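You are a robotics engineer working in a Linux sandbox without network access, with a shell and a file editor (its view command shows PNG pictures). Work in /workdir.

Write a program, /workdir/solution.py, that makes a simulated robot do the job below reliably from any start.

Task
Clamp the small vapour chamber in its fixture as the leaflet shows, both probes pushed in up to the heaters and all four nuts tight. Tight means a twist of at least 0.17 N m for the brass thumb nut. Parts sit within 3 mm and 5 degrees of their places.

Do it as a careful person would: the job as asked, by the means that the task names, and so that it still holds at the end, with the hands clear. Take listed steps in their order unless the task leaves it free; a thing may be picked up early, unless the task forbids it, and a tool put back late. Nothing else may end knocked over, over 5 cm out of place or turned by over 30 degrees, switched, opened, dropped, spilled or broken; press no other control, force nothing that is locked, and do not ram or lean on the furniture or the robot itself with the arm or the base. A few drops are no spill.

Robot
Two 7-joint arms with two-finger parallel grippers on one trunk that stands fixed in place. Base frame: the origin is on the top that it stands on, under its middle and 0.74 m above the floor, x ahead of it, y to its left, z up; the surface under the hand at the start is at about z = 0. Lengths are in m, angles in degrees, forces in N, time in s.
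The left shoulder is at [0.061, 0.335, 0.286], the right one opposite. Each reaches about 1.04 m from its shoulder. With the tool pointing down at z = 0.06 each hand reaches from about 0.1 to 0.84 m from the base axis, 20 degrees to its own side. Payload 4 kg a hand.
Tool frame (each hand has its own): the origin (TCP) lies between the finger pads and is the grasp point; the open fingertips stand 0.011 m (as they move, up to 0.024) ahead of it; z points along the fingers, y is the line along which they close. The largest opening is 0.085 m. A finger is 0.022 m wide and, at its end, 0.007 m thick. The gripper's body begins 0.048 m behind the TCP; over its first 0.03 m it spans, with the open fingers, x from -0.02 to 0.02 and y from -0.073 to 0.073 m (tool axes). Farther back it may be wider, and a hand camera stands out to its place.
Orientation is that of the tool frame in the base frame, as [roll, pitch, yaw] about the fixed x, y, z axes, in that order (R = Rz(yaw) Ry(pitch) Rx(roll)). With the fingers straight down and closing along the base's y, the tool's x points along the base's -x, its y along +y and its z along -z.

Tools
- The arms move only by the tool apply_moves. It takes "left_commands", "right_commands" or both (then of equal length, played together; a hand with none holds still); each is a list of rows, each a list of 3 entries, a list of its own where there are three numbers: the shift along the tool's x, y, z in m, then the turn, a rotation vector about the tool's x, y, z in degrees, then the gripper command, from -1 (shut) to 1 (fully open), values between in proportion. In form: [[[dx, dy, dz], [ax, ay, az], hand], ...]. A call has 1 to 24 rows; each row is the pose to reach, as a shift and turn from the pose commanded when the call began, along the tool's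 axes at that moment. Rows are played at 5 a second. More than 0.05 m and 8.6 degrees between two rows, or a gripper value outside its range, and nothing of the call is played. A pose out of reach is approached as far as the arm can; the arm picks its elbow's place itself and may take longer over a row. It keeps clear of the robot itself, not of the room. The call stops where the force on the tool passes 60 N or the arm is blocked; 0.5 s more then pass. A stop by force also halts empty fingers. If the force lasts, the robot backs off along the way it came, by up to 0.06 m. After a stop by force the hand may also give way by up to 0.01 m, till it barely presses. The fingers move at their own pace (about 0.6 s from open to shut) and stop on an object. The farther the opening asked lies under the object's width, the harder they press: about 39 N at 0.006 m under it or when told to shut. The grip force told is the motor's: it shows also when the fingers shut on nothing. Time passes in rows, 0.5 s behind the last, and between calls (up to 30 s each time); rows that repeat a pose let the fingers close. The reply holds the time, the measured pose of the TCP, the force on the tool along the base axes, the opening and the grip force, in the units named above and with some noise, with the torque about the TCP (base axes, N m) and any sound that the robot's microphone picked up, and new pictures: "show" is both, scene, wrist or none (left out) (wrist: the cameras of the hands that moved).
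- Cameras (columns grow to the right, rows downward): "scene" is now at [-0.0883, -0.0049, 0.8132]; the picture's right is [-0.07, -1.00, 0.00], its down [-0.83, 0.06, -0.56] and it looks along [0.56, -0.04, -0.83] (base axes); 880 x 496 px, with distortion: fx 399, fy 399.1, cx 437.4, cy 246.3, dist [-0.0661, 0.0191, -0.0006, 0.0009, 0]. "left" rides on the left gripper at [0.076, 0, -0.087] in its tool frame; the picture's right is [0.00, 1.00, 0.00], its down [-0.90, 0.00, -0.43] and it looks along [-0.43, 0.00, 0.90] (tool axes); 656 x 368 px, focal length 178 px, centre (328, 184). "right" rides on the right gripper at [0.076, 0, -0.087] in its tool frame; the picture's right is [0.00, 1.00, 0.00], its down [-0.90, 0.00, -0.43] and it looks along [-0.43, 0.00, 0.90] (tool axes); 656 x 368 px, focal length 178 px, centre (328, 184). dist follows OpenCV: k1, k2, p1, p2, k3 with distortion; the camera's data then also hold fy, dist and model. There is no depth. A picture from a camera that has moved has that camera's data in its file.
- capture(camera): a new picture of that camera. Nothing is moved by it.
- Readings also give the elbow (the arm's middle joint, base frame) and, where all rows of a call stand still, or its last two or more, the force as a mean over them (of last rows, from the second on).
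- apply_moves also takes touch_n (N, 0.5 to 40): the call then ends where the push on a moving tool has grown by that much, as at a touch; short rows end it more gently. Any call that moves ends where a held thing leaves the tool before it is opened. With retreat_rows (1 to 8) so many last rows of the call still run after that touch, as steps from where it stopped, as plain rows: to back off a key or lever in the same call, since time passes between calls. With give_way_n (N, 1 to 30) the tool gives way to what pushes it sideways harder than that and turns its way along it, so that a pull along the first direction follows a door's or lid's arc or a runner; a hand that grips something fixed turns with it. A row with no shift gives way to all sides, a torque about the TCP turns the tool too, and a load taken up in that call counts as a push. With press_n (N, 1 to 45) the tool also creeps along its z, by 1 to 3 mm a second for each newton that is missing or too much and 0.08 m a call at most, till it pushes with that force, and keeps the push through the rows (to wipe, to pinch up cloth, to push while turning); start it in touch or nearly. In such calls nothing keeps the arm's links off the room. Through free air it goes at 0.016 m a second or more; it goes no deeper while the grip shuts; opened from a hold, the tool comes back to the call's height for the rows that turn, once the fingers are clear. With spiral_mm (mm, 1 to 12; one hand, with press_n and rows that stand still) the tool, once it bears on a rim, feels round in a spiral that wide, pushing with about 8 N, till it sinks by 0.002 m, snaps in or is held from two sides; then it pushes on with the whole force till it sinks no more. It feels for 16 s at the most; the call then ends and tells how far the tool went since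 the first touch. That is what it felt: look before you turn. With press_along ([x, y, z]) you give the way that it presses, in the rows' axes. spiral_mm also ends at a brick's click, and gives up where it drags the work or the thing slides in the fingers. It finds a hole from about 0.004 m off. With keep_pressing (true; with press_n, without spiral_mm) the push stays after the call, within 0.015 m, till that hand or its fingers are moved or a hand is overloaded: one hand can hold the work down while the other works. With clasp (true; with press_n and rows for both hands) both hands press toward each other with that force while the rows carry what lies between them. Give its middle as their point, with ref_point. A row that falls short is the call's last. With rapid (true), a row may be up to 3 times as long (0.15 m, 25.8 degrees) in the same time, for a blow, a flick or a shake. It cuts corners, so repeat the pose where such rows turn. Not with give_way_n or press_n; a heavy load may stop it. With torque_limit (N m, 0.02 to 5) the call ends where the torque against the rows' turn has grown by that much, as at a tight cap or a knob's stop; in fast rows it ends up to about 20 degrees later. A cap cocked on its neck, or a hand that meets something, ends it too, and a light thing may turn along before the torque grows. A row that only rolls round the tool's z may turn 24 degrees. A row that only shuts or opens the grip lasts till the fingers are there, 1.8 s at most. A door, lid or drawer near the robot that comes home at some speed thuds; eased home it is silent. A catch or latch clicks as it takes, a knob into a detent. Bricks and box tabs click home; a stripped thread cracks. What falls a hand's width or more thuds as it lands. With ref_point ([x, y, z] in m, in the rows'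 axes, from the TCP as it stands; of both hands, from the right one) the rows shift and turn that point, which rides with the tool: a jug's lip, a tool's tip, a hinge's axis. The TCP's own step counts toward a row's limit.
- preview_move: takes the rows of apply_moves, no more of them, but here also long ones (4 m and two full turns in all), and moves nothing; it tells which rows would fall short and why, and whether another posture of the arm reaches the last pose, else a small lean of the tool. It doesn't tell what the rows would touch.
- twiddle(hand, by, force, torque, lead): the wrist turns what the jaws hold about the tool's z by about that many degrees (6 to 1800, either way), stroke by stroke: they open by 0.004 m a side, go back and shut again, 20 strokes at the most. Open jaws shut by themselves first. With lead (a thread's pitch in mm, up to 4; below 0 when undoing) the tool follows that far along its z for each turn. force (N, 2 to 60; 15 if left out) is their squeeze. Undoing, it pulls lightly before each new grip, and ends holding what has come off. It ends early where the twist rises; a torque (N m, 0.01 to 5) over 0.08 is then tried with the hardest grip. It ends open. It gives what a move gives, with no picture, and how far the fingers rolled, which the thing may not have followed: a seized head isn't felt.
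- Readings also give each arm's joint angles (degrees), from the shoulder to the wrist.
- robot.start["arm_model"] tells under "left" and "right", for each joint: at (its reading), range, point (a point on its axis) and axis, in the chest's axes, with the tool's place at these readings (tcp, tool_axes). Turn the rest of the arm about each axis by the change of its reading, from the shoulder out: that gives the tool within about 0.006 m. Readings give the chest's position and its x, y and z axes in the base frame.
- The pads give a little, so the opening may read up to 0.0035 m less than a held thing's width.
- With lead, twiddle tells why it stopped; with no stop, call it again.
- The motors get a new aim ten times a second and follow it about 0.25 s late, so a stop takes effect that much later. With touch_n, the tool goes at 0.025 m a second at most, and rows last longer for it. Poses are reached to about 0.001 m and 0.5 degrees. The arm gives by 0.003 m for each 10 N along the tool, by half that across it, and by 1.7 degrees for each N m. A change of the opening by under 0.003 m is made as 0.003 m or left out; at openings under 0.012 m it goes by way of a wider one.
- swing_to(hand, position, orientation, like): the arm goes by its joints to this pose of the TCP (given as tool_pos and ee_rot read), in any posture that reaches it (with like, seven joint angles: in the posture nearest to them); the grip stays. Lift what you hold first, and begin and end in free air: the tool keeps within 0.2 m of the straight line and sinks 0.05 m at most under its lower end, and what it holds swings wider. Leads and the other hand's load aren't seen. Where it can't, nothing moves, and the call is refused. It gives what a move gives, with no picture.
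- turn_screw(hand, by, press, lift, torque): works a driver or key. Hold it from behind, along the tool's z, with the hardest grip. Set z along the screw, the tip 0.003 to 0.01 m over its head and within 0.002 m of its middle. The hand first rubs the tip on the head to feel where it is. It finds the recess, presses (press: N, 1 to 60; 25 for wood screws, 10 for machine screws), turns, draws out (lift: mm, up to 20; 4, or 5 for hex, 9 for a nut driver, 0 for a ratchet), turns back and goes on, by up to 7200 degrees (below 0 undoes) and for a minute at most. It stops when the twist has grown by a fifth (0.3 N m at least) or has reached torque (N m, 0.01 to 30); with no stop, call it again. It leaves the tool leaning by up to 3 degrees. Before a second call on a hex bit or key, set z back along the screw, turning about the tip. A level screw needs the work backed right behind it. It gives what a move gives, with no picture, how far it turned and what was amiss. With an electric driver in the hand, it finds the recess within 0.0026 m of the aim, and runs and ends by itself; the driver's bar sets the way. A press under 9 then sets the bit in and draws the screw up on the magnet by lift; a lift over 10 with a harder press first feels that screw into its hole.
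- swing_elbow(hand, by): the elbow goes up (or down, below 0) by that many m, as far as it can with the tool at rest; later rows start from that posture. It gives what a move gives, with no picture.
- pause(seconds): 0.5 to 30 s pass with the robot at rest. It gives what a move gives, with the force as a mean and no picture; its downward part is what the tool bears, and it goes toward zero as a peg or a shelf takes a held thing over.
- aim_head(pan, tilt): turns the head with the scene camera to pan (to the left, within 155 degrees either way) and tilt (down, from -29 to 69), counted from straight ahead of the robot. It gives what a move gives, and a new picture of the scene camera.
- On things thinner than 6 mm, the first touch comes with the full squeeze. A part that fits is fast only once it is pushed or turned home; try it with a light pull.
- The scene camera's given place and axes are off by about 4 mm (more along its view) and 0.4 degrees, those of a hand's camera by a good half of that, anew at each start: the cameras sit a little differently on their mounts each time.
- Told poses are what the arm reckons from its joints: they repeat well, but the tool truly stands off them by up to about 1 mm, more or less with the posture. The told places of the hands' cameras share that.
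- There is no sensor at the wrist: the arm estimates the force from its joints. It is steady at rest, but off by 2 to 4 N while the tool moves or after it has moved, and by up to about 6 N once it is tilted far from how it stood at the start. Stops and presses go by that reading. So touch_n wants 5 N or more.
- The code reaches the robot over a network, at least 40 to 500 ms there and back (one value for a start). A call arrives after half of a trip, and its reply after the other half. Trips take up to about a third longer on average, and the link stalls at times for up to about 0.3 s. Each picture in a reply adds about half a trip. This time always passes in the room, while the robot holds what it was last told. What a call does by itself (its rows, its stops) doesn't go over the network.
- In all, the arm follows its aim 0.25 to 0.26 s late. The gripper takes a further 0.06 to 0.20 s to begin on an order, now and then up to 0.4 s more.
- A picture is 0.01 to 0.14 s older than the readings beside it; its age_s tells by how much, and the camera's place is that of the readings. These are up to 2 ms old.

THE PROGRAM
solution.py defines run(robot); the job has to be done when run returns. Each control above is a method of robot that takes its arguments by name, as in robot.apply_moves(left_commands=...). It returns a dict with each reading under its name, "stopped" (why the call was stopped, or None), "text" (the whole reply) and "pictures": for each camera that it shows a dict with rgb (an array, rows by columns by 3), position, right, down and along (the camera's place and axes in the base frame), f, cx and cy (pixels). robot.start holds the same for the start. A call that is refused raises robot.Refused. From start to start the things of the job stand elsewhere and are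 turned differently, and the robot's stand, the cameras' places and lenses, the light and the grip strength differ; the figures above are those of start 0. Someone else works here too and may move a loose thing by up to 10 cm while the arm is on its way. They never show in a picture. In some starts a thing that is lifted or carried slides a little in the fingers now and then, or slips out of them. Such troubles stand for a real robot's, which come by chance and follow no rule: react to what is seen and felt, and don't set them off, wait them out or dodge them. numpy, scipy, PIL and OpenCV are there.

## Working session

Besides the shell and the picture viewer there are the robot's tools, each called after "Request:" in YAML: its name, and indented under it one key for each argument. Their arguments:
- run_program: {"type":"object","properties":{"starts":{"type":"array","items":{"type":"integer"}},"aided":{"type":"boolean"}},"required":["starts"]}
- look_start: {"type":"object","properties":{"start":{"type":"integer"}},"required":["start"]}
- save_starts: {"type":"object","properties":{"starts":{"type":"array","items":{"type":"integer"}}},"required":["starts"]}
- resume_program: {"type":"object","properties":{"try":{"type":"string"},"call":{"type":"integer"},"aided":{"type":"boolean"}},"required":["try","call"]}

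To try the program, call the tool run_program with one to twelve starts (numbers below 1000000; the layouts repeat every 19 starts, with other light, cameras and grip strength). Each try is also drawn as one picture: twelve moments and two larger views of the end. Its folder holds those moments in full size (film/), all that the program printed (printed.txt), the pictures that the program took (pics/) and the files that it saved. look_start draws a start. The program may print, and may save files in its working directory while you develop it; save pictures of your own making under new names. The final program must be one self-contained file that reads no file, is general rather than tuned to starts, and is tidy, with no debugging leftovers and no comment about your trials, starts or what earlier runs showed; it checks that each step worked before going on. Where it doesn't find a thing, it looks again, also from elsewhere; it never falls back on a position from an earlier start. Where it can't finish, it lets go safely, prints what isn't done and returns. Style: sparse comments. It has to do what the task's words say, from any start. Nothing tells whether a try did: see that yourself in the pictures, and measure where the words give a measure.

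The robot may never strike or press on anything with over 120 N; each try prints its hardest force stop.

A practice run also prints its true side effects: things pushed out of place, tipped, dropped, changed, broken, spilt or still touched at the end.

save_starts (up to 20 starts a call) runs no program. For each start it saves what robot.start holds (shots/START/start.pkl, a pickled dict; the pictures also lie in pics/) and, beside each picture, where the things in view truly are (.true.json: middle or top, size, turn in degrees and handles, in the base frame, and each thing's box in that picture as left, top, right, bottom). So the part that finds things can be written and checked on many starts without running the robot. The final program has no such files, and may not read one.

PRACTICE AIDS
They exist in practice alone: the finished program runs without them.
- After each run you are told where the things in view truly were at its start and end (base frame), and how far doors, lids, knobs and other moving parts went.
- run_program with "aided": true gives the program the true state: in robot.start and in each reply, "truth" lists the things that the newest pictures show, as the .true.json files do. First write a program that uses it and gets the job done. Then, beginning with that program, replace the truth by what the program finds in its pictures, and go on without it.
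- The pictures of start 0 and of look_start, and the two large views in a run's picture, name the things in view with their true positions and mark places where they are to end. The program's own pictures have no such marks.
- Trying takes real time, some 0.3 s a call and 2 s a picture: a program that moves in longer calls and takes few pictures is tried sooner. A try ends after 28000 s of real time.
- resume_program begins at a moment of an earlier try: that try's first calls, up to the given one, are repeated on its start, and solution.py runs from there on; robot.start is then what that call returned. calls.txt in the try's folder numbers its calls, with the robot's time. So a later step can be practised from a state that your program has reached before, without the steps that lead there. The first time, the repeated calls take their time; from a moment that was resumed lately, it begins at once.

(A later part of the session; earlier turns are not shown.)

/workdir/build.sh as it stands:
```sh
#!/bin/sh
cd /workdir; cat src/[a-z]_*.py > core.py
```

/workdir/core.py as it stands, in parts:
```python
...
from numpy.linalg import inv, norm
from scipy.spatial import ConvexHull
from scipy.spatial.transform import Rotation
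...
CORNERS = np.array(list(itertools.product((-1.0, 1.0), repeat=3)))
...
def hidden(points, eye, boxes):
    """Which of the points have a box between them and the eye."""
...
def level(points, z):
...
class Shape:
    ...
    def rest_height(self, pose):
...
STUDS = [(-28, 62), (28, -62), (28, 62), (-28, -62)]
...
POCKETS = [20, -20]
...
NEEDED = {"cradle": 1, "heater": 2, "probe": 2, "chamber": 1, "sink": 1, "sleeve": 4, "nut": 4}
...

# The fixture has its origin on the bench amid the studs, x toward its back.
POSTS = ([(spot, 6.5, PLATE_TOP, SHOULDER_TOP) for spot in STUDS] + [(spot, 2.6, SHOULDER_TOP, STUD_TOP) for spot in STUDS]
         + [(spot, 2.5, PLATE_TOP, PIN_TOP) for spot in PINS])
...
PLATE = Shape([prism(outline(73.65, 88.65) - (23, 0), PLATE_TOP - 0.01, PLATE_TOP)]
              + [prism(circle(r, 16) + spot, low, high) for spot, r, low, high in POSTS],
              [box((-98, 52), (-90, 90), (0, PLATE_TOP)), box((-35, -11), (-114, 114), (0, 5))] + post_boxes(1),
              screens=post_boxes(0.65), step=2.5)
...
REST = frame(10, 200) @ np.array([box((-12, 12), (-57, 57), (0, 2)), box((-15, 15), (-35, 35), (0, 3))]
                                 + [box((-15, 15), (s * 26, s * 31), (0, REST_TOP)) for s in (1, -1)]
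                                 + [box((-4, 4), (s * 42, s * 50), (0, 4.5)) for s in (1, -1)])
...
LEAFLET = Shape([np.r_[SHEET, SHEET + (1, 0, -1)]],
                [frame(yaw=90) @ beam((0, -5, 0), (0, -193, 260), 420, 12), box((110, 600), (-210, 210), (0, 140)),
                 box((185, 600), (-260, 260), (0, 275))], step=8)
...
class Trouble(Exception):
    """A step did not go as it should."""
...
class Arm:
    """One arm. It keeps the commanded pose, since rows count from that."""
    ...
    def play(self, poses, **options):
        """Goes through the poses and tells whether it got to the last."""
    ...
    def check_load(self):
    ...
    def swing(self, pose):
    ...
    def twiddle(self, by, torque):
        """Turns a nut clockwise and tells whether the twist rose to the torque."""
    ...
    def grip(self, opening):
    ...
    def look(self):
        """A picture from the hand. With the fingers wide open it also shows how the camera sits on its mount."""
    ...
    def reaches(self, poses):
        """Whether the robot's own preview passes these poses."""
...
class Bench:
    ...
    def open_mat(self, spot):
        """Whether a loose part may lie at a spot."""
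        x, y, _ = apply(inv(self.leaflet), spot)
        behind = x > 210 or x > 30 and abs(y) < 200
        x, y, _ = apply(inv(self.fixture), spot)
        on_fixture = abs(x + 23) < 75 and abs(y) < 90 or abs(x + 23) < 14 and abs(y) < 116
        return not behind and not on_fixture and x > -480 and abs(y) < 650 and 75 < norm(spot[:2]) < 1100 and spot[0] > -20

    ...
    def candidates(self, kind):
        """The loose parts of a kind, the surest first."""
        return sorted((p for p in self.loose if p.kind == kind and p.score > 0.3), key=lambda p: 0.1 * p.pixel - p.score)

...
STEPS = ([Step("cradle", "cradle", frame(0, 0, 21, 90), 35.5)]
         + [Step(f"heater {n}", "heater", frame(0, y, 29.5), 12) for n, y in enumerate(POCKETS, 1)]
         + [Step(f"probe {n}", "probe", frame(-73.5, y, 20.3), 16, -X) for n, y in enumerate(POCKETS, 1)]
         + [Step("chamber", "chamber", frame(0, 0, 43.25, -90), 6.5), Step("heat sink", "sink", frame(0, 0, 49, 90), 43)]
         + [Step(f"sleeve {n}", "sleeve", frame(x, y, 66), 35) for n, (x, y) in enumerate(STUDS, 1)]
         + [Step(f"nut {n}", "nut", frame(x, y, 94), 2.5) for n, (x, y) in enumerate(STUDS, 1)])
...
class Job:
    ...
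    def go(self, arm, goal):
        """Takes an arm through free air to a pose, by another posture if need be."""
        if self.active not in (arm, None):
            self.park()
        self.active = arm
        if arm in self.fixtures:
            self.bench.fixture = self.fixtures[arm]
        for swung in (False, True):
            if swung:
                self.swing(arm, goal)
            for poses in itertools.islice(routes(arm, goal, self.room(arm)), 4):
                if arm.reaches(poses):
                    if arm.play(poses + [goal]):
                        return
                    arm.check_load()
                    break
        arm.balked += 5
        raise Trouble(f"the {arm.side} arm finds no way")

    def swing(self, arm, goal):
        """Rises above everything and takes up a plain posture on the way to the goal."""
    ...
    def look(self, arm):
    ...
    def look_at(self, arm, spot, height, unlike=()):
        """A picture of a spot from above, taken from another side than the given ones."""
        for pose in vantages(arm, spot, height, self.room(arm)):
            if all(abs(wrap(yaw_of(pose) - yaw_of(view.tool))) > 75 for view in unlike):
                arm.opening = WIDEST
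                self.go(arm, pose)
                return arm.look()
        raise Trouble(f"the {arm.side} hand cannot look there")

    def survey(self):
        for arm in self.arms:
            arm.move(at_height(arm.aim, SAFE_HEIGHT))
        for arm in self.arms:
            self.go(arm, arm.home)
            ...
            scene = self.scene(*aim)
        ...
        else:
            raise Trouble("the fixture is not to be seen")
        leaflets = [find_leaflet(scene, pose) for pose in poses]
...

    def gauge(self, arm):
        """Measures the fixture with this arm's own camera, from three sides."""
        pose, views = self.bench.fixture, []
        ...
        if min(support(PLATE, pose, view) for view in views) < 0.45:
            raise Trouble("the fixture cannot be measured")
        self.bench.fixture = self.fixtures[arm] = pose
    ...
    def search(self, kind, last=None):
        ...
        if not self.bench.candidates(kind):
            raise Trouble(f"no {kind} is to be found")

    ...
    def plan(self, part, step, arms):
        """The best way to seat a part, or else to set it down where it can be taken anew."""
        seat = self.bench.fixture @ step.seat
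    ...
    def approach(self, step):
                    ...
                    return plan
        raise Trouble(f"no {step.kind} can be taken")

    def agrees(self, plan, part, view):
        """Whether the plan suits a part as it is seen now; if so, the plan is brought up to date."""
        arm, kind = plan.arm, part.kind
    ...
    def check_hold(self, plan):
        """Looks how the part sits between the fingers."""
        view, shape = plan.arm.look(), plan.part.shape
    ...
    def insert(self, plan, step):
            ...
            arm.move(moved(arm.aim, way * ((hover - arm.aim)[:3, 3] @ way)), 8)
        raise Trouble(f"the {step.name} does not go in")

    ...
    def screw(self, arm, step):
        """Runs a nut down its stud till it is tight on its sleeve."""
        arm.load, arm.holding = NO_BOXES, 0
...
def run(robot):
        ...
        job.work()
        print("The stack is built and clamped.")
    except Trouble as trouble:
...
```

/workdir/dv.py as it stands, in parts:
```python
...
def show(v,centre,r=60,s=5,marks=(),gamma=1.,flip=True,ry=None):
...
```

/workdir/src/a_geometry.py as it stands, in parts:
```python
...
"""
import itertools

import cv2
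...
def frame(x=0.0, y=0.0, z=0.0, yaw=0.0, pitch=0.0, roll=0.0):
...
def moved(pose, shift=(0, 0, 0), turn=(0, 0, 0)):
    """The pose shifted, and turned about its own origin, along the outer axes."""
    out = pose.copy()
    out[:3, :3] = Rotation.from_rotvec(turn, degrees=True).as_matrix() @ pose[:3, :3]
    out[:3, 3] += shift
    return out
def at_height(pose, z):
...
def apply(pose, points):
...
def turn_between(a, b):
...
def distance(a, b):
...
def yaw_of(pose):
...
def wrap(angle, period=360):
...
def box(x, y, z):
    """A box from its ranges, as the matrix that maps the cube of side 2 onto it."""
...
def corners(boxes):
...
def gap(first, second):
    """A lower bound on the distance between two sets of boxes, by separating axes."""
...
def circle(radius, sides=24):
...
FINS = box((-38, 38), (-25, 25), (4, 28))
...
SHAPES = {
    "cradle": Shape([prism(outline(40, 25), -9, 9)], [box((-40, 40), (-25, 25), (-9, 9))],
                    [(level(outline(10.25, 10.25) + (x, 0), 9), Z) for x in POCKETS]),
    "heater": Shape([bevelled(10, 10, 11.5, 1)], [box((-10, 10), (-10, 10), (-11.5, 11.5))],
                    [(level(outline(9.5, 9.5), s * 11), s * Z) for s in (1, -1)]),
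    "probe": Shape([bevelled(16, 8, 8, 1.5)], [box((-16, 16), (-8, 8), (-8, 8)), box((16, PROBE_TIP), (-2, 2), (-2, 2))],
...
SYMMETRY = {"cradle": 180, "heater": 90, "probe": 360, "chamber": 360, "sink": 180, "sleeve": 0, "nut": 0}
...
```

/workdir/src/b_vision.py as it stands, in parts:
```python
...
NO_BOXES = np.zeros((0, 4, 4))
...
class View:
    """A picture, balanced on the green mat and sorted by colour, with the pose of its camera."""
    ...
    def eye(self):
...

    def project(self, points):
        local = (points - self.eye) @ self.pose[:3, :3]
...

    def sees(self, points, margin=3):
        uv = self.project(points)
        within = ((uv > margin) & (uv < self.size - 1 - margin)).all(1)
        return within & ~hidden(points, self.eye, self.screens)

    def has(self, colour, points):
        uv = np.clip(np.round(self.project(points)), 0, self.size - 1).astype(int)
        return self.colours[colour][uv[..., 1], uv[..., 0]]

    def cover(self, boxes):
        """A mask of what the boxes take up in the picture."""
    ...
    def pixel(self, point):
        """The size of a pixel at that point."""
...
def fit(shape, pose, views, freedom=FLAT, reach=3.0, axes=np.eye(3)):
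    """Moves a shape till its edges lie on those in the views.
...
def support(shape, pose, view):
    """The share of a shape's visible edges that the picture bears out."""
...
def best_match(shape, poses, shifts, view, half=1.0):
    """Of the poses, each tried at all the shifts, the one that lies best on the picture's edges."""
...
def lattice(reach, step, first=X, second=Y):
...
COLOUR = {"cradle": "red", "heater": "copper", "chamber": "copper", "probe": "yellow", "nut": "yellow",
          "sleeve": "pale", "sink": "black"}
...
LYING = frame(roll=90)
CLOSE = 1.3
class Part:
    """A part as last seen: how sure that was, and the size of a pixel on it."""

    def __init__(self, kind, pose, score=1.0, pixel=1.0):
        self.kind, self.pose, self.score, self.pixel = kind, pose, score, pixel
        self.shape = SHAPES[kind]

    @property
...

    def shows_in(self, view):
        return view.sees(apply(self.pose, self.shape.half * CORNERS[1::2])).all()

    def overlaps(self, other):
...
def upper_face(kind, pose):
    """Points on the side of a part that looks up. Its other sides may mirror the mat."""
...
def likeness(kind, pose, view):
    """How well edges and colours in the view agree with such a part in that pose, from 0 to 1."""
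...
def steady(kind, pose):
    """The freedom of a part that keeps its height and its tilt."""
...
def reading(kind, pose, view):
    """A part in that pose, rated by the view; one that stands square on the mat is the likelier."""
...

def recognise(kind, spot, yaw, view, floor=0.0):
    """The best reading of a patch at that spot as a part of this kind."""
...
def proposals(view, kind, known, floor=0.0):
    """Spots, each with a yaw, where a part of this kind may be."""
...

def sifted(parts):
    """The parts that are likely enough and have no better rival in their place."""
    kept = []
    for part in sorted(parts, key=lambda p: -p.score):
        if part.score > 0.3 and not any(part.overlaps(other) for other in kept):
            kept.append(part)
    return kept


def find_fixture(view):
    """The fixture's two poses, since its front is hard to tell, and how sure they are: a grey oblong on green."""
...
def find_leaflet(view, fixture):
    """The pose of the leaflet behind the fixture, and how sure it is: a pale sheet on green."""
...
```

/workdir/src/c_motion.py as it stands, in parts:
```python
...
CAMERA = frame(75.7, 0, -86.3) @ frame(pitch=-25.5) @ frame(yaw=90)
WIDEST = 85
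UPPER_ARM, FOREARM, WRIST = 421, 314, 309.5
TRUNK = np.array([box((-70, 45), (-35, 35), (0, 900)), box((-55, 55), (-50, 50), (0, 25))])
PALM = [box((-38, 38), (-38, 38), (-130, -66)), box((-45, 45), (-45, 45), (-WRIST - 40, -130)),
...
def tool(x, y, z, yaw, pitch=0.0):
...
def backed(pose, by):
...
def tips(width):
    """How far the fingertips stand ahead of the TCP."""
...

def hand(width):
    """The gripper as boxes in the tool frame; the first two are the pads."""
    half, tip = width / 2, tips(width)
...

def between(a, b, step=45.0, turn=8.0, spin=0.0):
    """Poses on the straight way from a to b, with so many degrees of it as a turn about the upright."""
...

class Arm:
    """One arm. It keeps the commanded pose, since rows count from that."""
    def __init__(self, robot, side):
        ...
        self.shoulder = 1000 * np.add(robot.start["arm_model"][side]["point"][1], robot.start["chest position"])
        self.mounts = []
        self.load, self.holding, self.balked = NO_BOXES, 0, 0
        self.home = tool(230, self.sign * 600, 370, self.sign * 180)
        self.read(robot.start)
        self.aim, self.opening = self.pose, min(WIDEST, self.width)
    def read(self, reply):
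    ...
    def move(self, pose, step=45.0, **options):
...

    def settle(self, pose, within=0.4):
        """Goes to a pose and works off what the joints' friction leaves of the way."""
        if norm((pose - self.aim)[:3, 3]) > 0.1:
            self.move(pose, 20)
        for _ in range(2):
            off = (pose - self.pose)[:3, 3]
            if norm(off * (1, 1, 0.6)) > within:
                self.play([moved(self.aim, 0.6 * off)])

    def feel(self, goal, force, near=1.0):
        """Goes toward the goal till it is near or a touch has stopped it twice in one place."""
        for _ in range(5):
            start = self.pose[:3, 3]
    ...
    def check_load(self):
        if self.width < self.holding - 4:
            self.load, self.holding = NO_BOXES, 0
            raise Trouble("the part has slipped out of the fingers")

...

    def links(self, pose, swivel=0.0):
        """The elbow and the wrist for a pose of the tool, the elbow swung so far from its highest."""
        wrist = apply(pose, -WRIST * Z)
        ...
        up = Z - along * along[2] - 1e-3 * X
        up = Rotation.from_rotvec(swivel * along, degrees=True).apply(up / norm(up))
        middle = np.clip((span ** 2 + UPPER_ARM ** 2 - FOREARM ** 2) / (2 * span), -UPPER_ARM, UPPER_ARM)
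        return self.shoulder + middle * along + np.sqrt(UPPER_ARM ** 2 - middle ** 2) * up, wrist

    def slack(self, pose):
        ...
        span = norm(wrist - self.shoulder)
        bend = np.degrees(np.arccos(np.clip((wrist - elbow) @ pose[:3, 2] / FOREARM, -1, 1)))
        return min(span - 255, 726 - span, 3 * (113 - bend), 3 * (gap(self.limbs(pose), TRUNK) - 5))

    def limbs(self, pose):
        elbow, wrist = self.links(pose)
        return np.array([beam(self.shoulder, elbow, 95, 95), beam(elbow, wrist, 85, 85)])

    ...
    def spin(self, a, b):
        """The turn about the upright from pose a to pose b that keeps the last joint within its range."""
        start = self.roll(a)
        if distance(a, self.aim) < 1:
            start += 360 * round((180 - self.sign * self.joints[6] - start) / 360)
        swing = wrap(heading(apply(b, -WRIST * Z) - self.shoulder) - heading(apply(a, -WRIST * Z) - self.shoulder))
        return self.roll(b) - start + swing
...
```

View /workdir/tmp/a.png

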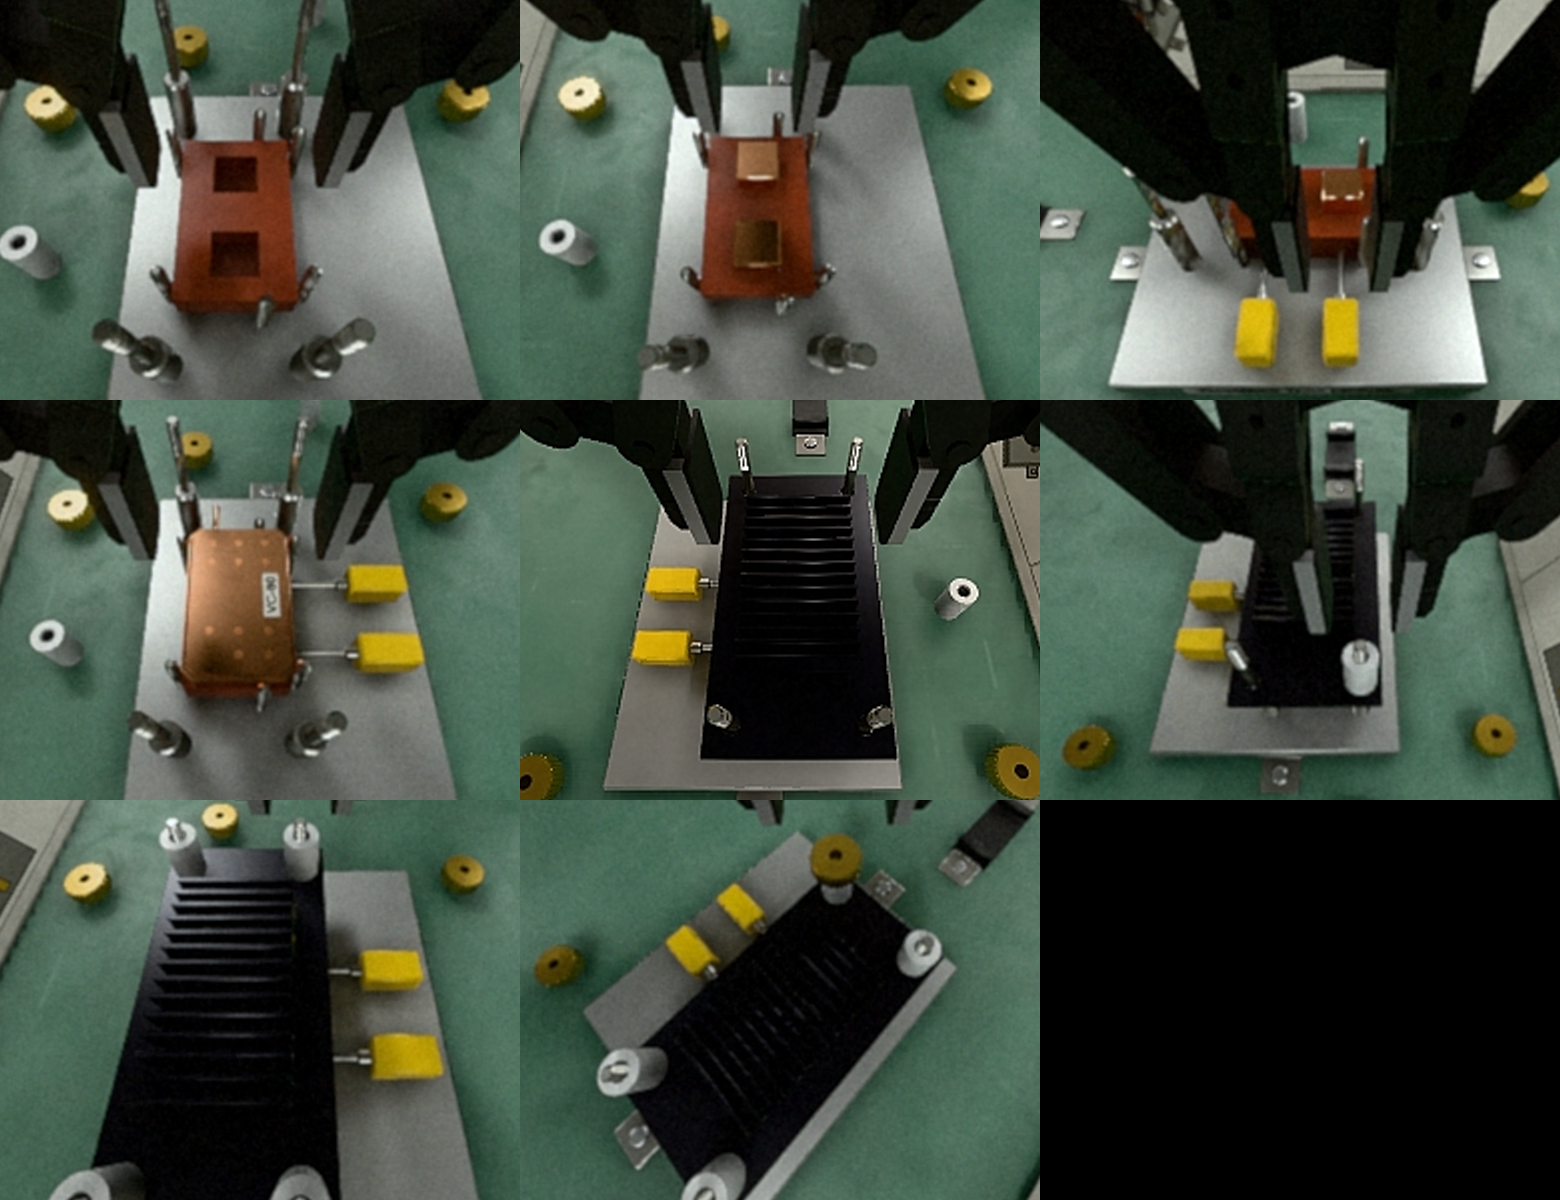

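```bash
cd /workdir && cp -r src tmp/src_v2 && python3 - <<'E'
import re
p='src/c_motion.py'; s=open(p).read()
s=s.replace('''        self.mounts = []
        self.load, self.holding, self.balked = NO_BOXES, 0, 0
        self.home = tool(230, self.sign * 600, 370, self.sign * 180)
''','''        self.column = frame(*self.shoulder)[None] @ box((-48, 48), (-48, 48), (-self.shoulder[2], 50))
        self.home = tool(430, self.sign * 560, SAFE_HEIGHT, self.sign * 210)
        self.mounts, self.shunned = [], []
        self.load, self.holding = NO_BOXES, 0
''')
s=s.replace('''WIDEST = 85
''','''WIDEST = 85
SAFE_HEIGHT = 370
''')
a=s.index('    def settle('); b=s.index('    def feel(')
s=s[:a]+'''    def settle(self, pose, within=0.4):
        """Goes to a pose in free air, works off what is left of the way, and counts from there."""
        if norm((pose - self.aim)[:3, 3]) > 0.1:
            self.move(pose, 20)
        for _ in range(3):
            off, turn = (pose - self.pose)[:3, 3], turn_between(self.pose, pose)
            if norm(off * (1, 1, 0.6)) > within or norm(turn) > 0.5:
                share = np.clip(1 - 0.3 / (norm(off) + 1e-9), 0.6, 1)
                self.move(moved(self.aim, share * off, turn * (norm(turn) > 0.5)))
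        self.aim = pose

'''+s[b:]
s=s.replace('''        if self.width < self.holding - 4:
            self.load, self.holding = NO_BOXES, 0
            raise''','''        if self.holding and (self.width < self.holding - 7 or "left the tool" in str(self.reply["stopped"])):
            self.load, self.holding = NO_BOXES, 0
            raise''')
s=s.replace('''        bend = np.degrees(np.arccos(np.clip((wrist - elbow) @ pose[:3, 2] / FOREARM, -1, 1)))
        return min(span - 255, 726 - span, 3 * (113 - bend), 3 * (gap(self.limbs(pose), TRUNK) - 5))
''','''        bend = np.degrees(np.arccos(np.clip((wrist - elbow) @ pose[:3, 2] / FOREARM, -1, 1)))
        outward = (wrist - self.shoulder)[:2]
        lean = (elbow - self.shoulder)[:2] @ outward / norm(outward)
        slack = min(span - 255, 726 - span, 3 * (113 - bend), lean - 55)
        return min(slack, 3 * (gap(self.limbs(pose), TRUNK) - 5)) if slack > -50 else slack
''')
s=s.replace('''    def links(self, pose, swivel=0.0):
        """The elbow and the wrist for a pose of the tool, the elbow swung so far from its highest."""''','''    def links(self, pose):
        """The elbow, at its highest, and the wrist for a pose of the tool."""''')
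s=s.replace('''        up = Rotation.from_rotvec(swivel * along, degrees=True).apply(up / norm(up))
''','')
s=s.replace("np.sqrt(UPPER_ARM ** 2 - middle ** 2) * up, wrist","np.sqrt(UPPER_ARM ** 2 - middle ** 2) * up / norm(up), wrist")
s=s.replace('''        start = self.roll(a)
        if distance(a, self.aim) < 1:
            start += 360 * round((180 - self.sign * self.joints[6] - start) / 360)
''','''        start = self.roll(a) + 360 * round((180 - self.sign * self.joints[6] - self.roll(a)) / 360)
''')
s=s.replace('''def hand(width):
''','''@functools.lru_cache(maxsize=32)
def hand(width):
''')
a=s.index('def between('); b=s.index('class Arm:')
s=s[:a]+'''def blend(a, b, share, spin=0.0):
    """The pose that share of the way from a to b, with so many degrees of the way as a turn about the upright."""
    rest = turn_between(a, moved(b, turn=-spin * Z))
    return moved(moved(a, share * (b - a)[:3, 3], share * rest), turn=share * spin * Z)


def between(a, b, step=45.0, spin=0.0):
    """Poses on the straight way from a to b, a row apart."""
    turn = abs(spin) + norm(turn_between(a, moved(b, turn=-spin * Z)))
    count = int(max(1, np.ceil(norm((b - a)[:3, 3]) / step), np.ceil(turn / 8)))
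    return [blend(a, b, k / count, spin) for k in range(1, count + 1)]


'''+s[b:]
open(p,'w').write(s)
p='src/a_geometry.py'; s=open(p).read()
s=s.replace("import itertools\n","import copy\nimport functools\nimport itertools\n")
s=s.replace('''    out[:3, :3] = Rotation.from_rotvec(turn, degrees=True).as_matrix() @ pose[:3, :3]
''','''    out[:3, :3] = cv2.Rodrigues(np.radians(turn, dtype=float))[0] @ pose[:3, :3]
''')
open(p,'w').write(s)
E
cat > src/d_plan.py <<'E'


# ---------------------------------------------------------------- planning

# How a part is held to be fitted: the hand's yaw on it, where the fingertips go, and the width between them.
GRIPS = {
    "cradle": [(0, (0, 0, -4), 50), (90, (0, 0, -4), 80)],
    "heater": [(0, (x, 0, 4.5), 20) for x in (0, 2.5, -2.5)],
    "probe": [(180, (0, 0, -5), 16), (0, (0, 0, -5), 16)],
    "chamber": [(0, (0, 0, -1.8), 50), (180, (0, 0, -1.8), 50), (90, (0, -2.5, -1.8), 80), (-90, (0, -2.5, -1.8), 80)],
    "sink": [(0, (0, 0, 10), 49), (90, (0, 0, 10), 76)],
    "sleeve": [(0, (0, 0, 0), 16)],
    "nut": [(0, (0, 0, -3), 25)],
}
STAND_OFF = 48
STEEPEST = 64


class Grasp:
    """A way to hold a part: offset is the tool's pose in the part's frame."""

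    def __init__(self, kind, yaw, spot, width, pitch=0.0, roll=0.0):
        self.width, self.cost = width, 0.0
        self.opening = min(WIDEST, width + 10)
        self.release = min(WIDEST, width + 5)
        low = spot[2] - 11 * abs(np.sin(np.radians(pitch)))
        bottom = {"chamber": -1.8, "sink": 7}.get(kind, 2 - SHAPES[kind].half[2])
        lift = max(0, bottom - low) * (abs(pitch) < STEEPEST and not roll)
        self.offset = frame(roll=roll) @ backed(tool(*(spot + lift * Z), yaw, pitch), tips(width))


def fine_grasps(kind):
    return [Grasp(kind, *grip, pitch) for pitch in ((0,) if kind == "nut" else (0, 12, -12)) for grip in GRIPS[kind]]


@functools.cache
def rough_grasps(kind):
    """All the ways to hold a part well enough to put it somewhere else."""
    shape, grasps = SHAPES[kind], {}
    sides = {(yaw, spot[1], width, 0) for yaw, spot, width in GRIPS[kind]}
    sides |= {(yaw, 0, 25, 0) for yaw in (20, -20) if kind == "heater"}
    sides |= {(0, 0, 2 * shape.half[2], 90)} if kind in ("heater", "sleeve", "nut") else set()
    for (yaw, y, width, roll), pitch in itertools.product(sorted(sides), range(-180, 180, 15)):
        flats = FINS if kind == "sink" else shape.boxes[0]
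        if not SYMMETRY[kind] and not roll:
            flats = box((-2, 2), (-2, 2), (-shape.half[2], shape.half[2]))
        pad = lattice(1, 0.1, 11 * X, 15 * Z) + (tips(width) - 15) * Z
        axes = tool(0, 0, 0, yaw, pitch)[:3, :3]
        for back, aside in itertools.product((-6, 0, 4, 8, 16, 28), (0, 0.4, -0.4)):
            spot = flats[:3, 3] + y * Y + axes @ (aside * shape.half[:2].min(), 0, -back)
            grasp = Grasp(kind, yaw, spot, width, pitch, roll)
            touch = apply(grasp.offset, pad)
            touch = touch[(np.abs(apply(inv(flats), touch)) < 1).all(1)]
            if len(touch) >= 8 and gap(grasp.offset @ hand(grasp.opening), shape.boxes[:1 + (kind == "sink")]) > 1:
                grasp.cost = 100 / (len(touch) + 6) + norm(touch.mean(0) - flats[:3, 3]) / 8 + 4 * (yaw % 90 > 0)
                grasps[grasp.offset.round().tobytes()] = grasp
    return list(grasps.values())


@functools.cache
def symmetries(kind):
    rolls = {"probe": (0, 90, 180, 270), "heater": (0, 180), "sleeve": (0, 180), "nut": (0, 180)}.get(kind, (0,))
    return np.array([frame(roll=b) @ frame(yaw=a) for a in range(0, 360, SYMMETRY[kind] or 15) for b in rolls])


def twins(kind, pose):
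    """The poses in which a part looks the same."""
    return pose @ symmetries(kind)


def nearest_twin(kind, pose, other):
    return max(twins(kind, pose), key=lambda twin: (twin[:3, :3] * other[:3, :3]).sum())


def slant(poses):
    """How far tools lean from pointing straight down; infinite beyond what will do over a bench."""
    angle = np.degrees(np.arccos(np.clip(-poses[..., 2, 2], -1, 1)))
    return np.where(angle < STEEPEST, angle, np.inf)


def clearance(arm, pose, opening, room, load=NO_BOXES):
    """The room left around the hand, its load and the arm's links."""
    boxes = pose @ hand(opening)
    heights = corners(boxes)[..., 2]
    table = heights[4:].min() if heights.min() > -0.8 else -1.0
    return min(gap(np.r_[boxes, pose @ load], np.r_[room, TRUNK, arm.column]), table, gap(arm.limbs(pose), room) - 10)


def strain(arm, pose, opening, room):
    """The cost of working at a pose and coming there along the tool; infinite where that is not possible."""
    if slant(pose) == np.inf or arm.slack(pose) < 0:
        return np.inf
    slack, free = min(arm.slack(pose), arm.slack(backed(pose, STAND_OFF))), np.inf
    for by in (0, 0.5, 1):
        free = min(free, clearance(arm, backed(pose, by * STAND_OFF), opening, room))
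        if slack < 0 or free < 0.3:
            return np.inf
    setbacks = sum(2 + 6 * (norm(turn_between(pose, p)) < 25) for p in arm.shunned if distance(pose, p) < 60)
    return (slant(pose) / 8 + 12 / (free + 1) + 60 / (slack + 10) + max(0.0, abs(arm.roll(pose) - 180) - 130) / 20
            + max(0.0, -arm.sign * pose[1, 3] / 160) + setbacks)


def options(arm, kind, pose, grasp, opening, room):
    """The feasible ways to have a part at that pose in that grasp, as (cost, twin pose)."""
    costs = [(strain(arm, twin @ grasp.offset, opening, room), twin) for twin in twins(kind, pose)]
    return [c for c in costs if c[0] < np.inf]


def vantages(arm, spot, height, sight, room):
    """Tool poses from which the hand's camera has a spot in that line of sight, the easiest first."""
    poses = []
    for pitch, yaw in itertools.product((0, 20, -20, 40), range(0, 360, 20)):
        pose = tool(0, 0, 0, yaw, pitch)
        line = pose[:3, :3] @ (*sight, 1)
        pose[:3, 3] = spot + line * height / line[2] - pose[:3, :3] @ CAMERA[:3, 3]
        if arm.slack(pose) > 0 and clearance(arm, pose, WIDEST, room) > 18:
            cost = abs(pitch) / 5 + 60 / (arm.slack(pose) + 10) + abs(arm.roll(pose) - 180) / 100
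            poses.append((cost + abs(wrap(yaw - yaw_of(arm.aim))) / 80, pose))
    return [pose for _, pose in sorted(poses, key=lambda p: p[0])]


def track(arm, start, stops, goal, step):
    """Poses from start to goal by way of the stops; the tool has done its turning before the last stretch."""
    points = np.array([start[:2, 3], *stops, goal[:2, 3]])
    marks = np.r_[0, np.cumsum(norm(np.diff(points, axis=0), axis=1) + 0.01)]
    turned, spin = max(marks[-1] - 110, 0.3 * marks[-1]), arm.spin(start, goal)
    poses, share = [start], 0.0
    for mark in np.union1d(marks[1:], turned):
        before, share = share, min(1.0, mark / turned)
        pose = blend(start, goal, share, spin)
        pose[:2, 3] = [np.interp(mark, marks, p) for p in points.T]
        pose[2, 3] = np.interp(mark, marks[[0, -1]], (start[2, 3], goal[2, 3]))
        poses += between(poses[-1], pose, step, (share - before) * spin)
    return poses


def flight(arm, start, stops, goal, opening, load, room):
    """A track raised just enough to clear everything, and its cost.

    A load is kept low and over bare mat, where a fall does least harm.
    """
    step, margin, floor = (22, 10, 33) if len(load) else (40, 18, 45)
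    poses = track(arm, start, stops, goal, step)
    least = min(0, arm.slack(start), arm.slack(goal)) - 5
    body = np.r_[hand(opening), load]
    heights, lowest = [], []
    for pose in poses:
        lowest.append(pose[2, 3] + floor - corners(pose @ body)[..., 2].min())
        z = lowest[-1] if len(load) else max(lowest[-1], pose[2, 3])
        while (free := clearance(arm, at_height(pose, z), opening, room, load)) < margin:
            z += max(3, margin - free, (z - lowest[-1]) / 8)
            if z > SAFE_HEIGHT + 60:
                return np.inf, None
        if arm.slack(at_height(pose, z)) < least:
            return np.inf, None
        heights.append(z)
    count = np.arange(len(poses))
    heights = (heights - step * np.maximum(0, np.abs(count - count[:, None]) - 1) * 1.5).max(1)
    poses = [start] + [at_height(p, z) for p, z in zip(poses, heights)] + [goal]
    if min(arm.slack(p) for p in poses) < least:
        return np.inf, None
    over = [len(load) and gap(moved(p, (low - z - floor + 2) * Z) @ load, room) < 8 for p, z, low in zip(poses[1:], heights, lowest)]
    lengths = norm(np.diff([p[:3, 3] for p in poses], axis=0), axis=1)
    risks = 1 + (heights - lowest) / 20 + 4 * np.array(over)
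    rows = [p for a, b in zip(poses, poses[1:]) if not np.allclose(a, b, atol=0.01) for p in between(a, b, step + 8)]
    return lengths @ np.r_[risks, risks[-1]], rows + [goal]


def routes(arm, start, goal, opening, load, room):
    """Ways through free air from start to goal, the best first."""
    a, b = start[:2, 3], goal[:2, 3]
    gates = list(b + circle(150, 8))
    vias = list((a + b) / 2 + circle(60 + 0.25 * norm(b - a), 8))
    vias += [p for p in arm.shoulder[:2] + circle(430, 12) if p[0] > arm.shoulder[0] + 100]
    choices = [(p,) for p in gates + vias] + list(itertools.product(vias, gates))
    choices = [()] + sorted(choices, key=lambda stops: norm(np.diff([a, *stops, b], axis=0), axis=1).sum() + 60 * len(stops))
    batch = 24 if len(load) else 1
    for first in range(0, 72, batch):
        found = [flight(arm, start, stops, goal, opening, load, room) for stops in choices[first:first + batch]]
        yield from (rows for cost, rows in sorted(found, key=lambda f: f[0]) if rows)
E
sed -n 1,60p src/c_motion.py | tail -25
```

```text
    half, tip = width / 2, tips(width)
    finger = [(11, half, half + 7.5, tip - 38, tip), (9, half + 7.5, half + 15, tip - 38, tip - 5),
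              (19, half, half + 31, tip - 58, tip - 38)]
    return np.array([box((-x, x), (s * a, s * b), (top, end)) for x, a, b, top, end in finger for s in (1, -1)]
                    + [box((-20, 20), (-max(63, half + 31), max(63, half + 31)), (-90, min(-48, tip - 58)))] + PALM)


def pad_edges(width):
    """The edges of the open pads that stand out in a hand's own picture."""
    tip = tips(width) + 0.6
    ends = [((-10.8, 0, -33), (-10.8, 0, -3)), ((-8, 0, 0), (8.5, 0, 0)), ((10.6, 1.6, -33), (10.6, 1.6, -3)),
            ((10.6, 0.7, 0), (10.6, 6, 0)), ((10.6, 2.2, -36.9), (10.6, 6, -36.9))]
    return Shape([], [], [(np.add(e, (0, width / 2, tip)) * (1, s, 1), X) for e in ends for s in (1, -1)])


def blend(a, b, share, spin=0.0):
    """The pose that share of the way from a to b, with so many degrees of the way as a turn about the upright."""
    rest = turn_between(a, moved(b, turn=-spin * Z))
    return moved(moved(a, share * (b - a)[:3, 3], share * rest), turn=share * spin * Z)


def between(a, b, step=45.0, spin=0.0):
    """Poses on the straight way from a to b, a row apart."""
    turn = abs(spin) + norm(turn_between(a, moved(b, turn=-spin * Z)))
    count = int(max(1, np.ceil(norm((b - a)[:3, 3]) / step), np.ceil(turn / 8)))
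```

```bash
cd /workdir && python3 - <<'E'
p='src/b_vision.py'; s=open(p).read()
s=s.replace('''    def project(self, points):''','''    def behind(self, *boxes):
        """This view with more things that hide what lies behind them."""
        view = copy.copy(self)
        view.screens = np.concatenate([self.screens, *boxes])
        return view

    def project(self, points):''')
s=s.replace('''    def has(self, colour, points):
        uv = np.clip(np.round(self.project(points)), 0, self.size - 1).astype(int)
        return self.colours[colour][uv[..., 1], uv[..., 0]]
''','''    def at(self, points):
        """The rows and columns at which points show."""
        uv = np.clip(np.round(self.project(points)), 0, self.size - 1).astype(int)
        return uv[..., 1], uv[..., 0]

    def has(self, colour, points):
        return self.colours[colour][self.at(points)]
''')
s=s.replace('''    """A part as last seen: how sure that was, and the size of a pixel on it."""

    def __init__(self, kind, pose, score=1.0, pixel=1.0):
        self.kind, self.pose, self.score, self.pixel = kind, pose, score, pixel
        self.shape = SHAPES[kind]
''','''    """A part as last seen: how sure that was, the size of a pixel on it, and whether it was studied from all sides."""

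    def __init__(self, kind, pose, score=1.0, pixel=1.0, studied=False):
        self.kind, self.pose, self.score, self.pixel, self.studied = kind, pose, score, pixel, studied
        self.shape = SHAPES[kind]

    @property
    def merit(self):
        return self.score - 0.15 * self.pixel + 0.3 * self.studied

    @property
    def on_mat(self):
        return np.abs(self.pose[2, :3]).max() > 0.998 and self.spot[2] - self.shape.rest_height(self.pose) < 3.5

    @property
    def upright(self):
        return self.on_mat and nearest_twin(self.kind, self.pose, np.eye(4))[2, 2] > 0.9
''')
a=s.index('def sifted('); b=s.index('def find_fixture(')
s=s[:a]+'''def sifted(parts):
    """The parts that have no better rival in their place."""
    kept = []
    for part in sorted(parts, key=lambda p: -p.score - 0.3 * p.studied):
        if part.score > 0.12 and not any(part.overlaps(other) for other in kept):
            kept.append(part)
    return kept


'''+s[b:]
open(p,'w').write(s)

p='src/d_plan.py'; s=open(p).read()
a=s.index('@functools.cache\ndef symmetries'); b=s.index('def slant(')
sym=s[a:b]; s=s[:a]+s[b:]; open(p,'w').write(s)
p='src/a_geometry.py'; s=open(p).read()
s=s.replace('''
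# The fixture has its origin''','\n\n'+sym+'# The fixture has its origin')
s=s.replace("from scipy.spatial import ConvexHull","from scipy import ndimage\nfrom scipy.spatial import ConvexHull")
open(p,'w').write(s)
E
cat > src/b_wstudy.py <<'E'


# ---------------------------------------------------------------- parts that have fallen

def blot(kind, view, alike):
    """A map of a view: 1 where it shows an unknown part of this kind, 0 on known things like it, else below 0."""
    known = cv2.dilate(view.cover(alike).astype(np.uint8), np.ones((5, 5), np.uint8)) > 0
    own = (view.colours[COLOUR[kind]] & ~known).astype(np.uint8)
    own = cv2.morphologyEx(cv2.morphologyEx(own, cv2.MORPH_OPEN, np.ones((2, 2), np.uint8)), cv2.MORPH_CLOSE, np.ones((5, 5), np.uint8))
    cv2.drawContours(own, cv2.findContours(own, cv2.RETR_EXTERNAL, cv2.CHAIN_APPROX_SIMPLE)[0], -1, 1, -1)
    return np.where(own, 1.0, np.where(known | view.colours["glare"], 0.0, -1.5))


def block(centre, reach, count):
    """A lattice of points in space."""
    ticks = [np.linspace(c - r, c + r, n) for c, r, n in zip(centre, np.broadcast_to(reach, 3), np.broadcast_to(count, 3))]
    return np.stack(np.meshgrid(*ticks, indexing="ij"), -1)


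def likeliest_spot(kind, spot, views, blots):
    """The place near a spot on which the blots of the views meet best."""
    points = block((spot[0], spot[1], 54), (180, 180, 52), (91, 91, 27))
    votes = np.mean([b[v.at(points)] * v.sees(points.reshape(-1, 3), screened=False).reshape(points.shape[:3])
                     for v, b in zip(views, blots)], 0)
    mass = ndimage.gaussian_filter(np.maximum(votes - 0.4, 0), SHAPES[kind].half.mean() / 7, mode="constant")
    mass /= 1 + (norm((points - spot)[..., :2], axis=-1) / 150) ** 2
    return points.reshape(-1, 3)[mass.argmax()] if mass.max() > 0.02 else None


def outline_poses(kind, centre, views, blots):
    """Poses near a point in which a part best fills its blots, climbed to from random starts."""
    half, count = SHAPES[kind].half, 41
    reach = 1.3 * norm(half) + 12
    points = block(centre, reach, count).reshape(-1, 3)
    field = np.mean([b[v.at(points)] * v.sees(points) for v, b in zip(views, blots)], 0) - (points[:, 2] < 0)
    field = ndimage.gaussian_filter(field.reshape(count, count, count), 0.6)
    inner = block((0, 0, 0), 0.85 * half, (5, 4, 3)).reshape(-1, 3)
    if not SYMMETRY[kind]:
        inner = np.concatenate([level(circle(0.85 * half[0], 12), z) for z in np.linspace(-0.85, 0.85, 3) * half[2]])
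    if kind == "sink":
        inner = np.r_[inner, apply(FINS, 0.8 * CORNERS)]

    def worth(turns, spots):
        cells = (np.einsum("nij,kj->ink", turns.as_matrix(), inner) + (spots - centre + reach).T[..., None]) * (count - 1) / (2 * reach)
        return ndimage.map_coordinates(field, cells, order=1, cval=-1.5).mean(1)

    rng = np.random.default_rng(0)
    turns, spots = Rotation.random(600, rng), centre + rng.normal(0, 2, (600, 3))
    best = worth(turns, spots)
    for spread in np.geomspace(1, 0.1, 60):
        new_turns = Rotation.from_rotvec(rng.normal(0, 0.25 * spread, spots.shape)) * turns
        new_spots = spots + rng.normal(0, 0.15 * half.max() * spread, spots.shape)
        scores = worth(new_turns, new_spots)
        better = scores > best
        turns[better], spots[better], best[better] = new_turns[better], new_spots[better], scores[better]
    poses = np.tile(np.eye(4), (len(spots), 1, 1))
    poses[:, :3, :3], poses[:, :3, 3] = turns.as_matrix(), spots
    return poses[np.argsort(-best)]


def study(kind, spot, views, alike):
    """Finds a part near a spot, however it lies, from several views. alike are the known things of its colour."""
    shape, blots = SHAPES[kind], [blot(kind, view, alike) for view in views]
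    centre = likeliest_spot(kind, spot, views, blots)
    if centre is None:
        return None
    guesses = []
    for pose in outline_poses(kind, centre, views, blots):
        if len(guesses) < 40 and all(norm(turn_between(nearest_twin(kind, pose, g), g)) > 10 for g in guesses):
            guesses.append(pose)
    poses = [fit(shape, pose, views, (4, 4, 4, 12, 12, 12)) for pose in guesses]
    scores = [np.mean([likeness(kind, pose, view) for view in views]) for pose in poses]
    best = int(np.argmax(scores))
    return Part(kind, nearest_twin(kind, poses[best], np.eye(4)), scores[best], studied=True)
E
python3 - <<'E'
p='/workdir/src/b_vision.py'; s=open(p).read()
s=s.replace('''    def sees(self, points, margin=3):
        uv = self.project(points)
        within = ((uv > margin) & (uv < self.size - 1 - margin)).all(1)
        return within & ~hidden(points, self.eye, self.screens)
''','''    def sees(self, points, margin=3, screened=True):
        uv = self.project(points)
        within = ((uv > margin) & (uv < self.size - 1 - margin)).all(1)
        return within & ~hidden(points, self.eye, self.screens) if screened else within
''')
open(p,'w').write(s)
E
cat > src/e_bench.py <<'E'


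# ---------------------------------------------------------------- the bench

class Step:
    """A part's seat in the fixture, how far it goes in from which side, and how much of that is thread."""

    def __init__(self, name, kind, seat, depth, way=Z, thread=0.0):
        self.name, self.kind, self.seat, self.depth, self.way, self.thread = name, kind, seat, depth, way, thread


STEPS = ([Step("cradle", "cradle", frame(0, 0, 21, 90), 35.5)]
         + [Step(f"heater {n}", "heater", frame(0, y, 29.5), 12) for n, y in enumerate(POCKETS, 1)]
         + [Step(f"probe {n}", "probe", frame(-73.5, y, 20.3), 16, -X) for n, y in enumerate(POCKETS, 1)]
         + [Step("chamber", "chamber", frame(0, 0, 43.25, -90), 6.5), Step("heat sink", "sink", frame(0, 0, 49, 90), 43)]
         + [Step(f"sleeve {n}", "sleeve", frame(x, y, 66), 35) for n, (x, y) in enumerate(STUDS, 1)]
         + [Step(f"nut {n}", "nut", frame(x, y, 87.5), 9, thread=6.5) for n, (x, y) in enumerate(STUDS, 1)])


class Bench:
    """What is known of the bench: the fixture, the leaflet, the loose parts and the steps that are done."""

    def __init__(self, fixture, leaflet):
        self.fixture, self.leaflet = fixture, leaflet
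        self.loose, self.done, self.duds, self.views = [], [], [], []

    def open_steps(self, kind=None):
        return [step for step in STEPS if step not in self.done and kind in (None, step.kind)]

    def seat(self, step):
        return self.fixture @ step.seat

    def way(self, step):
        return self.fixture[:3, :3] @ step.way

    def fitted(self, steps):
        return np.concatenate([NO_BOXES] + [self.seat(step) @ SHAPES[step.kind].boxes for step in steps])

    def room(self, without=None):
        parts = [p for kind in NEEDED for n, p in enumerate(self.candidates(kind))
                 if p is not without and (p.score > 0.55 or p.score > 0.25 and n < len(self.open_steps(kind)))]
        return np.concatenate([self.fixture @ PLATE.boxes, self.fixture @ REST, self.fitted(self.done),
                               self.leaflet @ LEAFLET.boxes] + [p.boxes for p in parts])

    def on_fixture(self, spot, margin=0.0):
        x, y, _ = apply(inv(self.fixture), spot)
        return abs(x + 23) < 75 + margin and abs(y) < 90 + margin or abs(x + 23) < 14 and abs(y) < 116

    def open_mat(self, spot):
        """Whether a loose part may lie at a spot."""
        x, y, _ = apply(inv(self.leaflet), spot)
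        behind = x > 210 or x > 30 and abs(y) < 200
        x, y, _ = apply(inv(self.fixture), spot)
        return not (behind or self.on_fixture(spot)) and x > -480 and abs(y) < 650 and 75 < norm(spot[:2]) < 1100 and spot[0] > -20

    def note(self, view):
        """Brings the list of loose parts up to date with a picture, and tells which of them it shows."""
        known = view.cover(np.r_[view.screens, self.fixture @ PLATE.boxes[:2], self.fixture @ REST[:1]])
        view = view.behind(self.fixture @ PLATE.boxes[:1], self.fitted(self.done), self.leaflet @ LEAFLET.boxes[:1])
        self.views = self.views[-11:] + [view]
        found = [seen_again(p, view) for p in self.loose if view.sees(p.spot[None])[0] and view.pixel(p.spot) < CLOSE]
        for kind in NEEDED:
            for spot, yaw in proposals(view, kind, known & (COLOUR[kind] in ("pale", "black"))) if self.open_steps(kind) else ():
                if self.open_mat(spot) and view.pixel(spot) < 3.5 and view.sees(spot[None] * (1, 1, 2))[0]:
                    found.append(recognise(kind, spot, yaw, view))
        found = sifted(p for p in found if p.studied or p.kind == "chamber" or gap(p.boxes[:1], self.fixture @ REST) > -1)
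        self.loose = [old for old in self.loose if not old.gone(view)
                      and not any(old.overlaps(new) and new.merit + 0.1 > old.merit for new in found)]
        self.loose += [new for new in found if not any(new.overlaps(old) for old in self.loose)]
        return found

    def add(self, part):
        self.forget(part)
        self.loose.append(part)

    def forget(self, part):
        self.loose = [p for p in self.loose if not p.overlaps(part) or p.kind != part.kind and p.score > 0.55]

    def trust(self, part):
        return part.merit - 0.3 * sum(kind == part.kind and norm(spot - part.spot) < 30 for kind, spot in self.duds)

    def candidates(self, kind):
        """The loose parts of a kind, the surest first."""
        return sorted((p for p in self.loose if p.kind == kind), key=lambda p: -self.trust(p))

    def strays(self):
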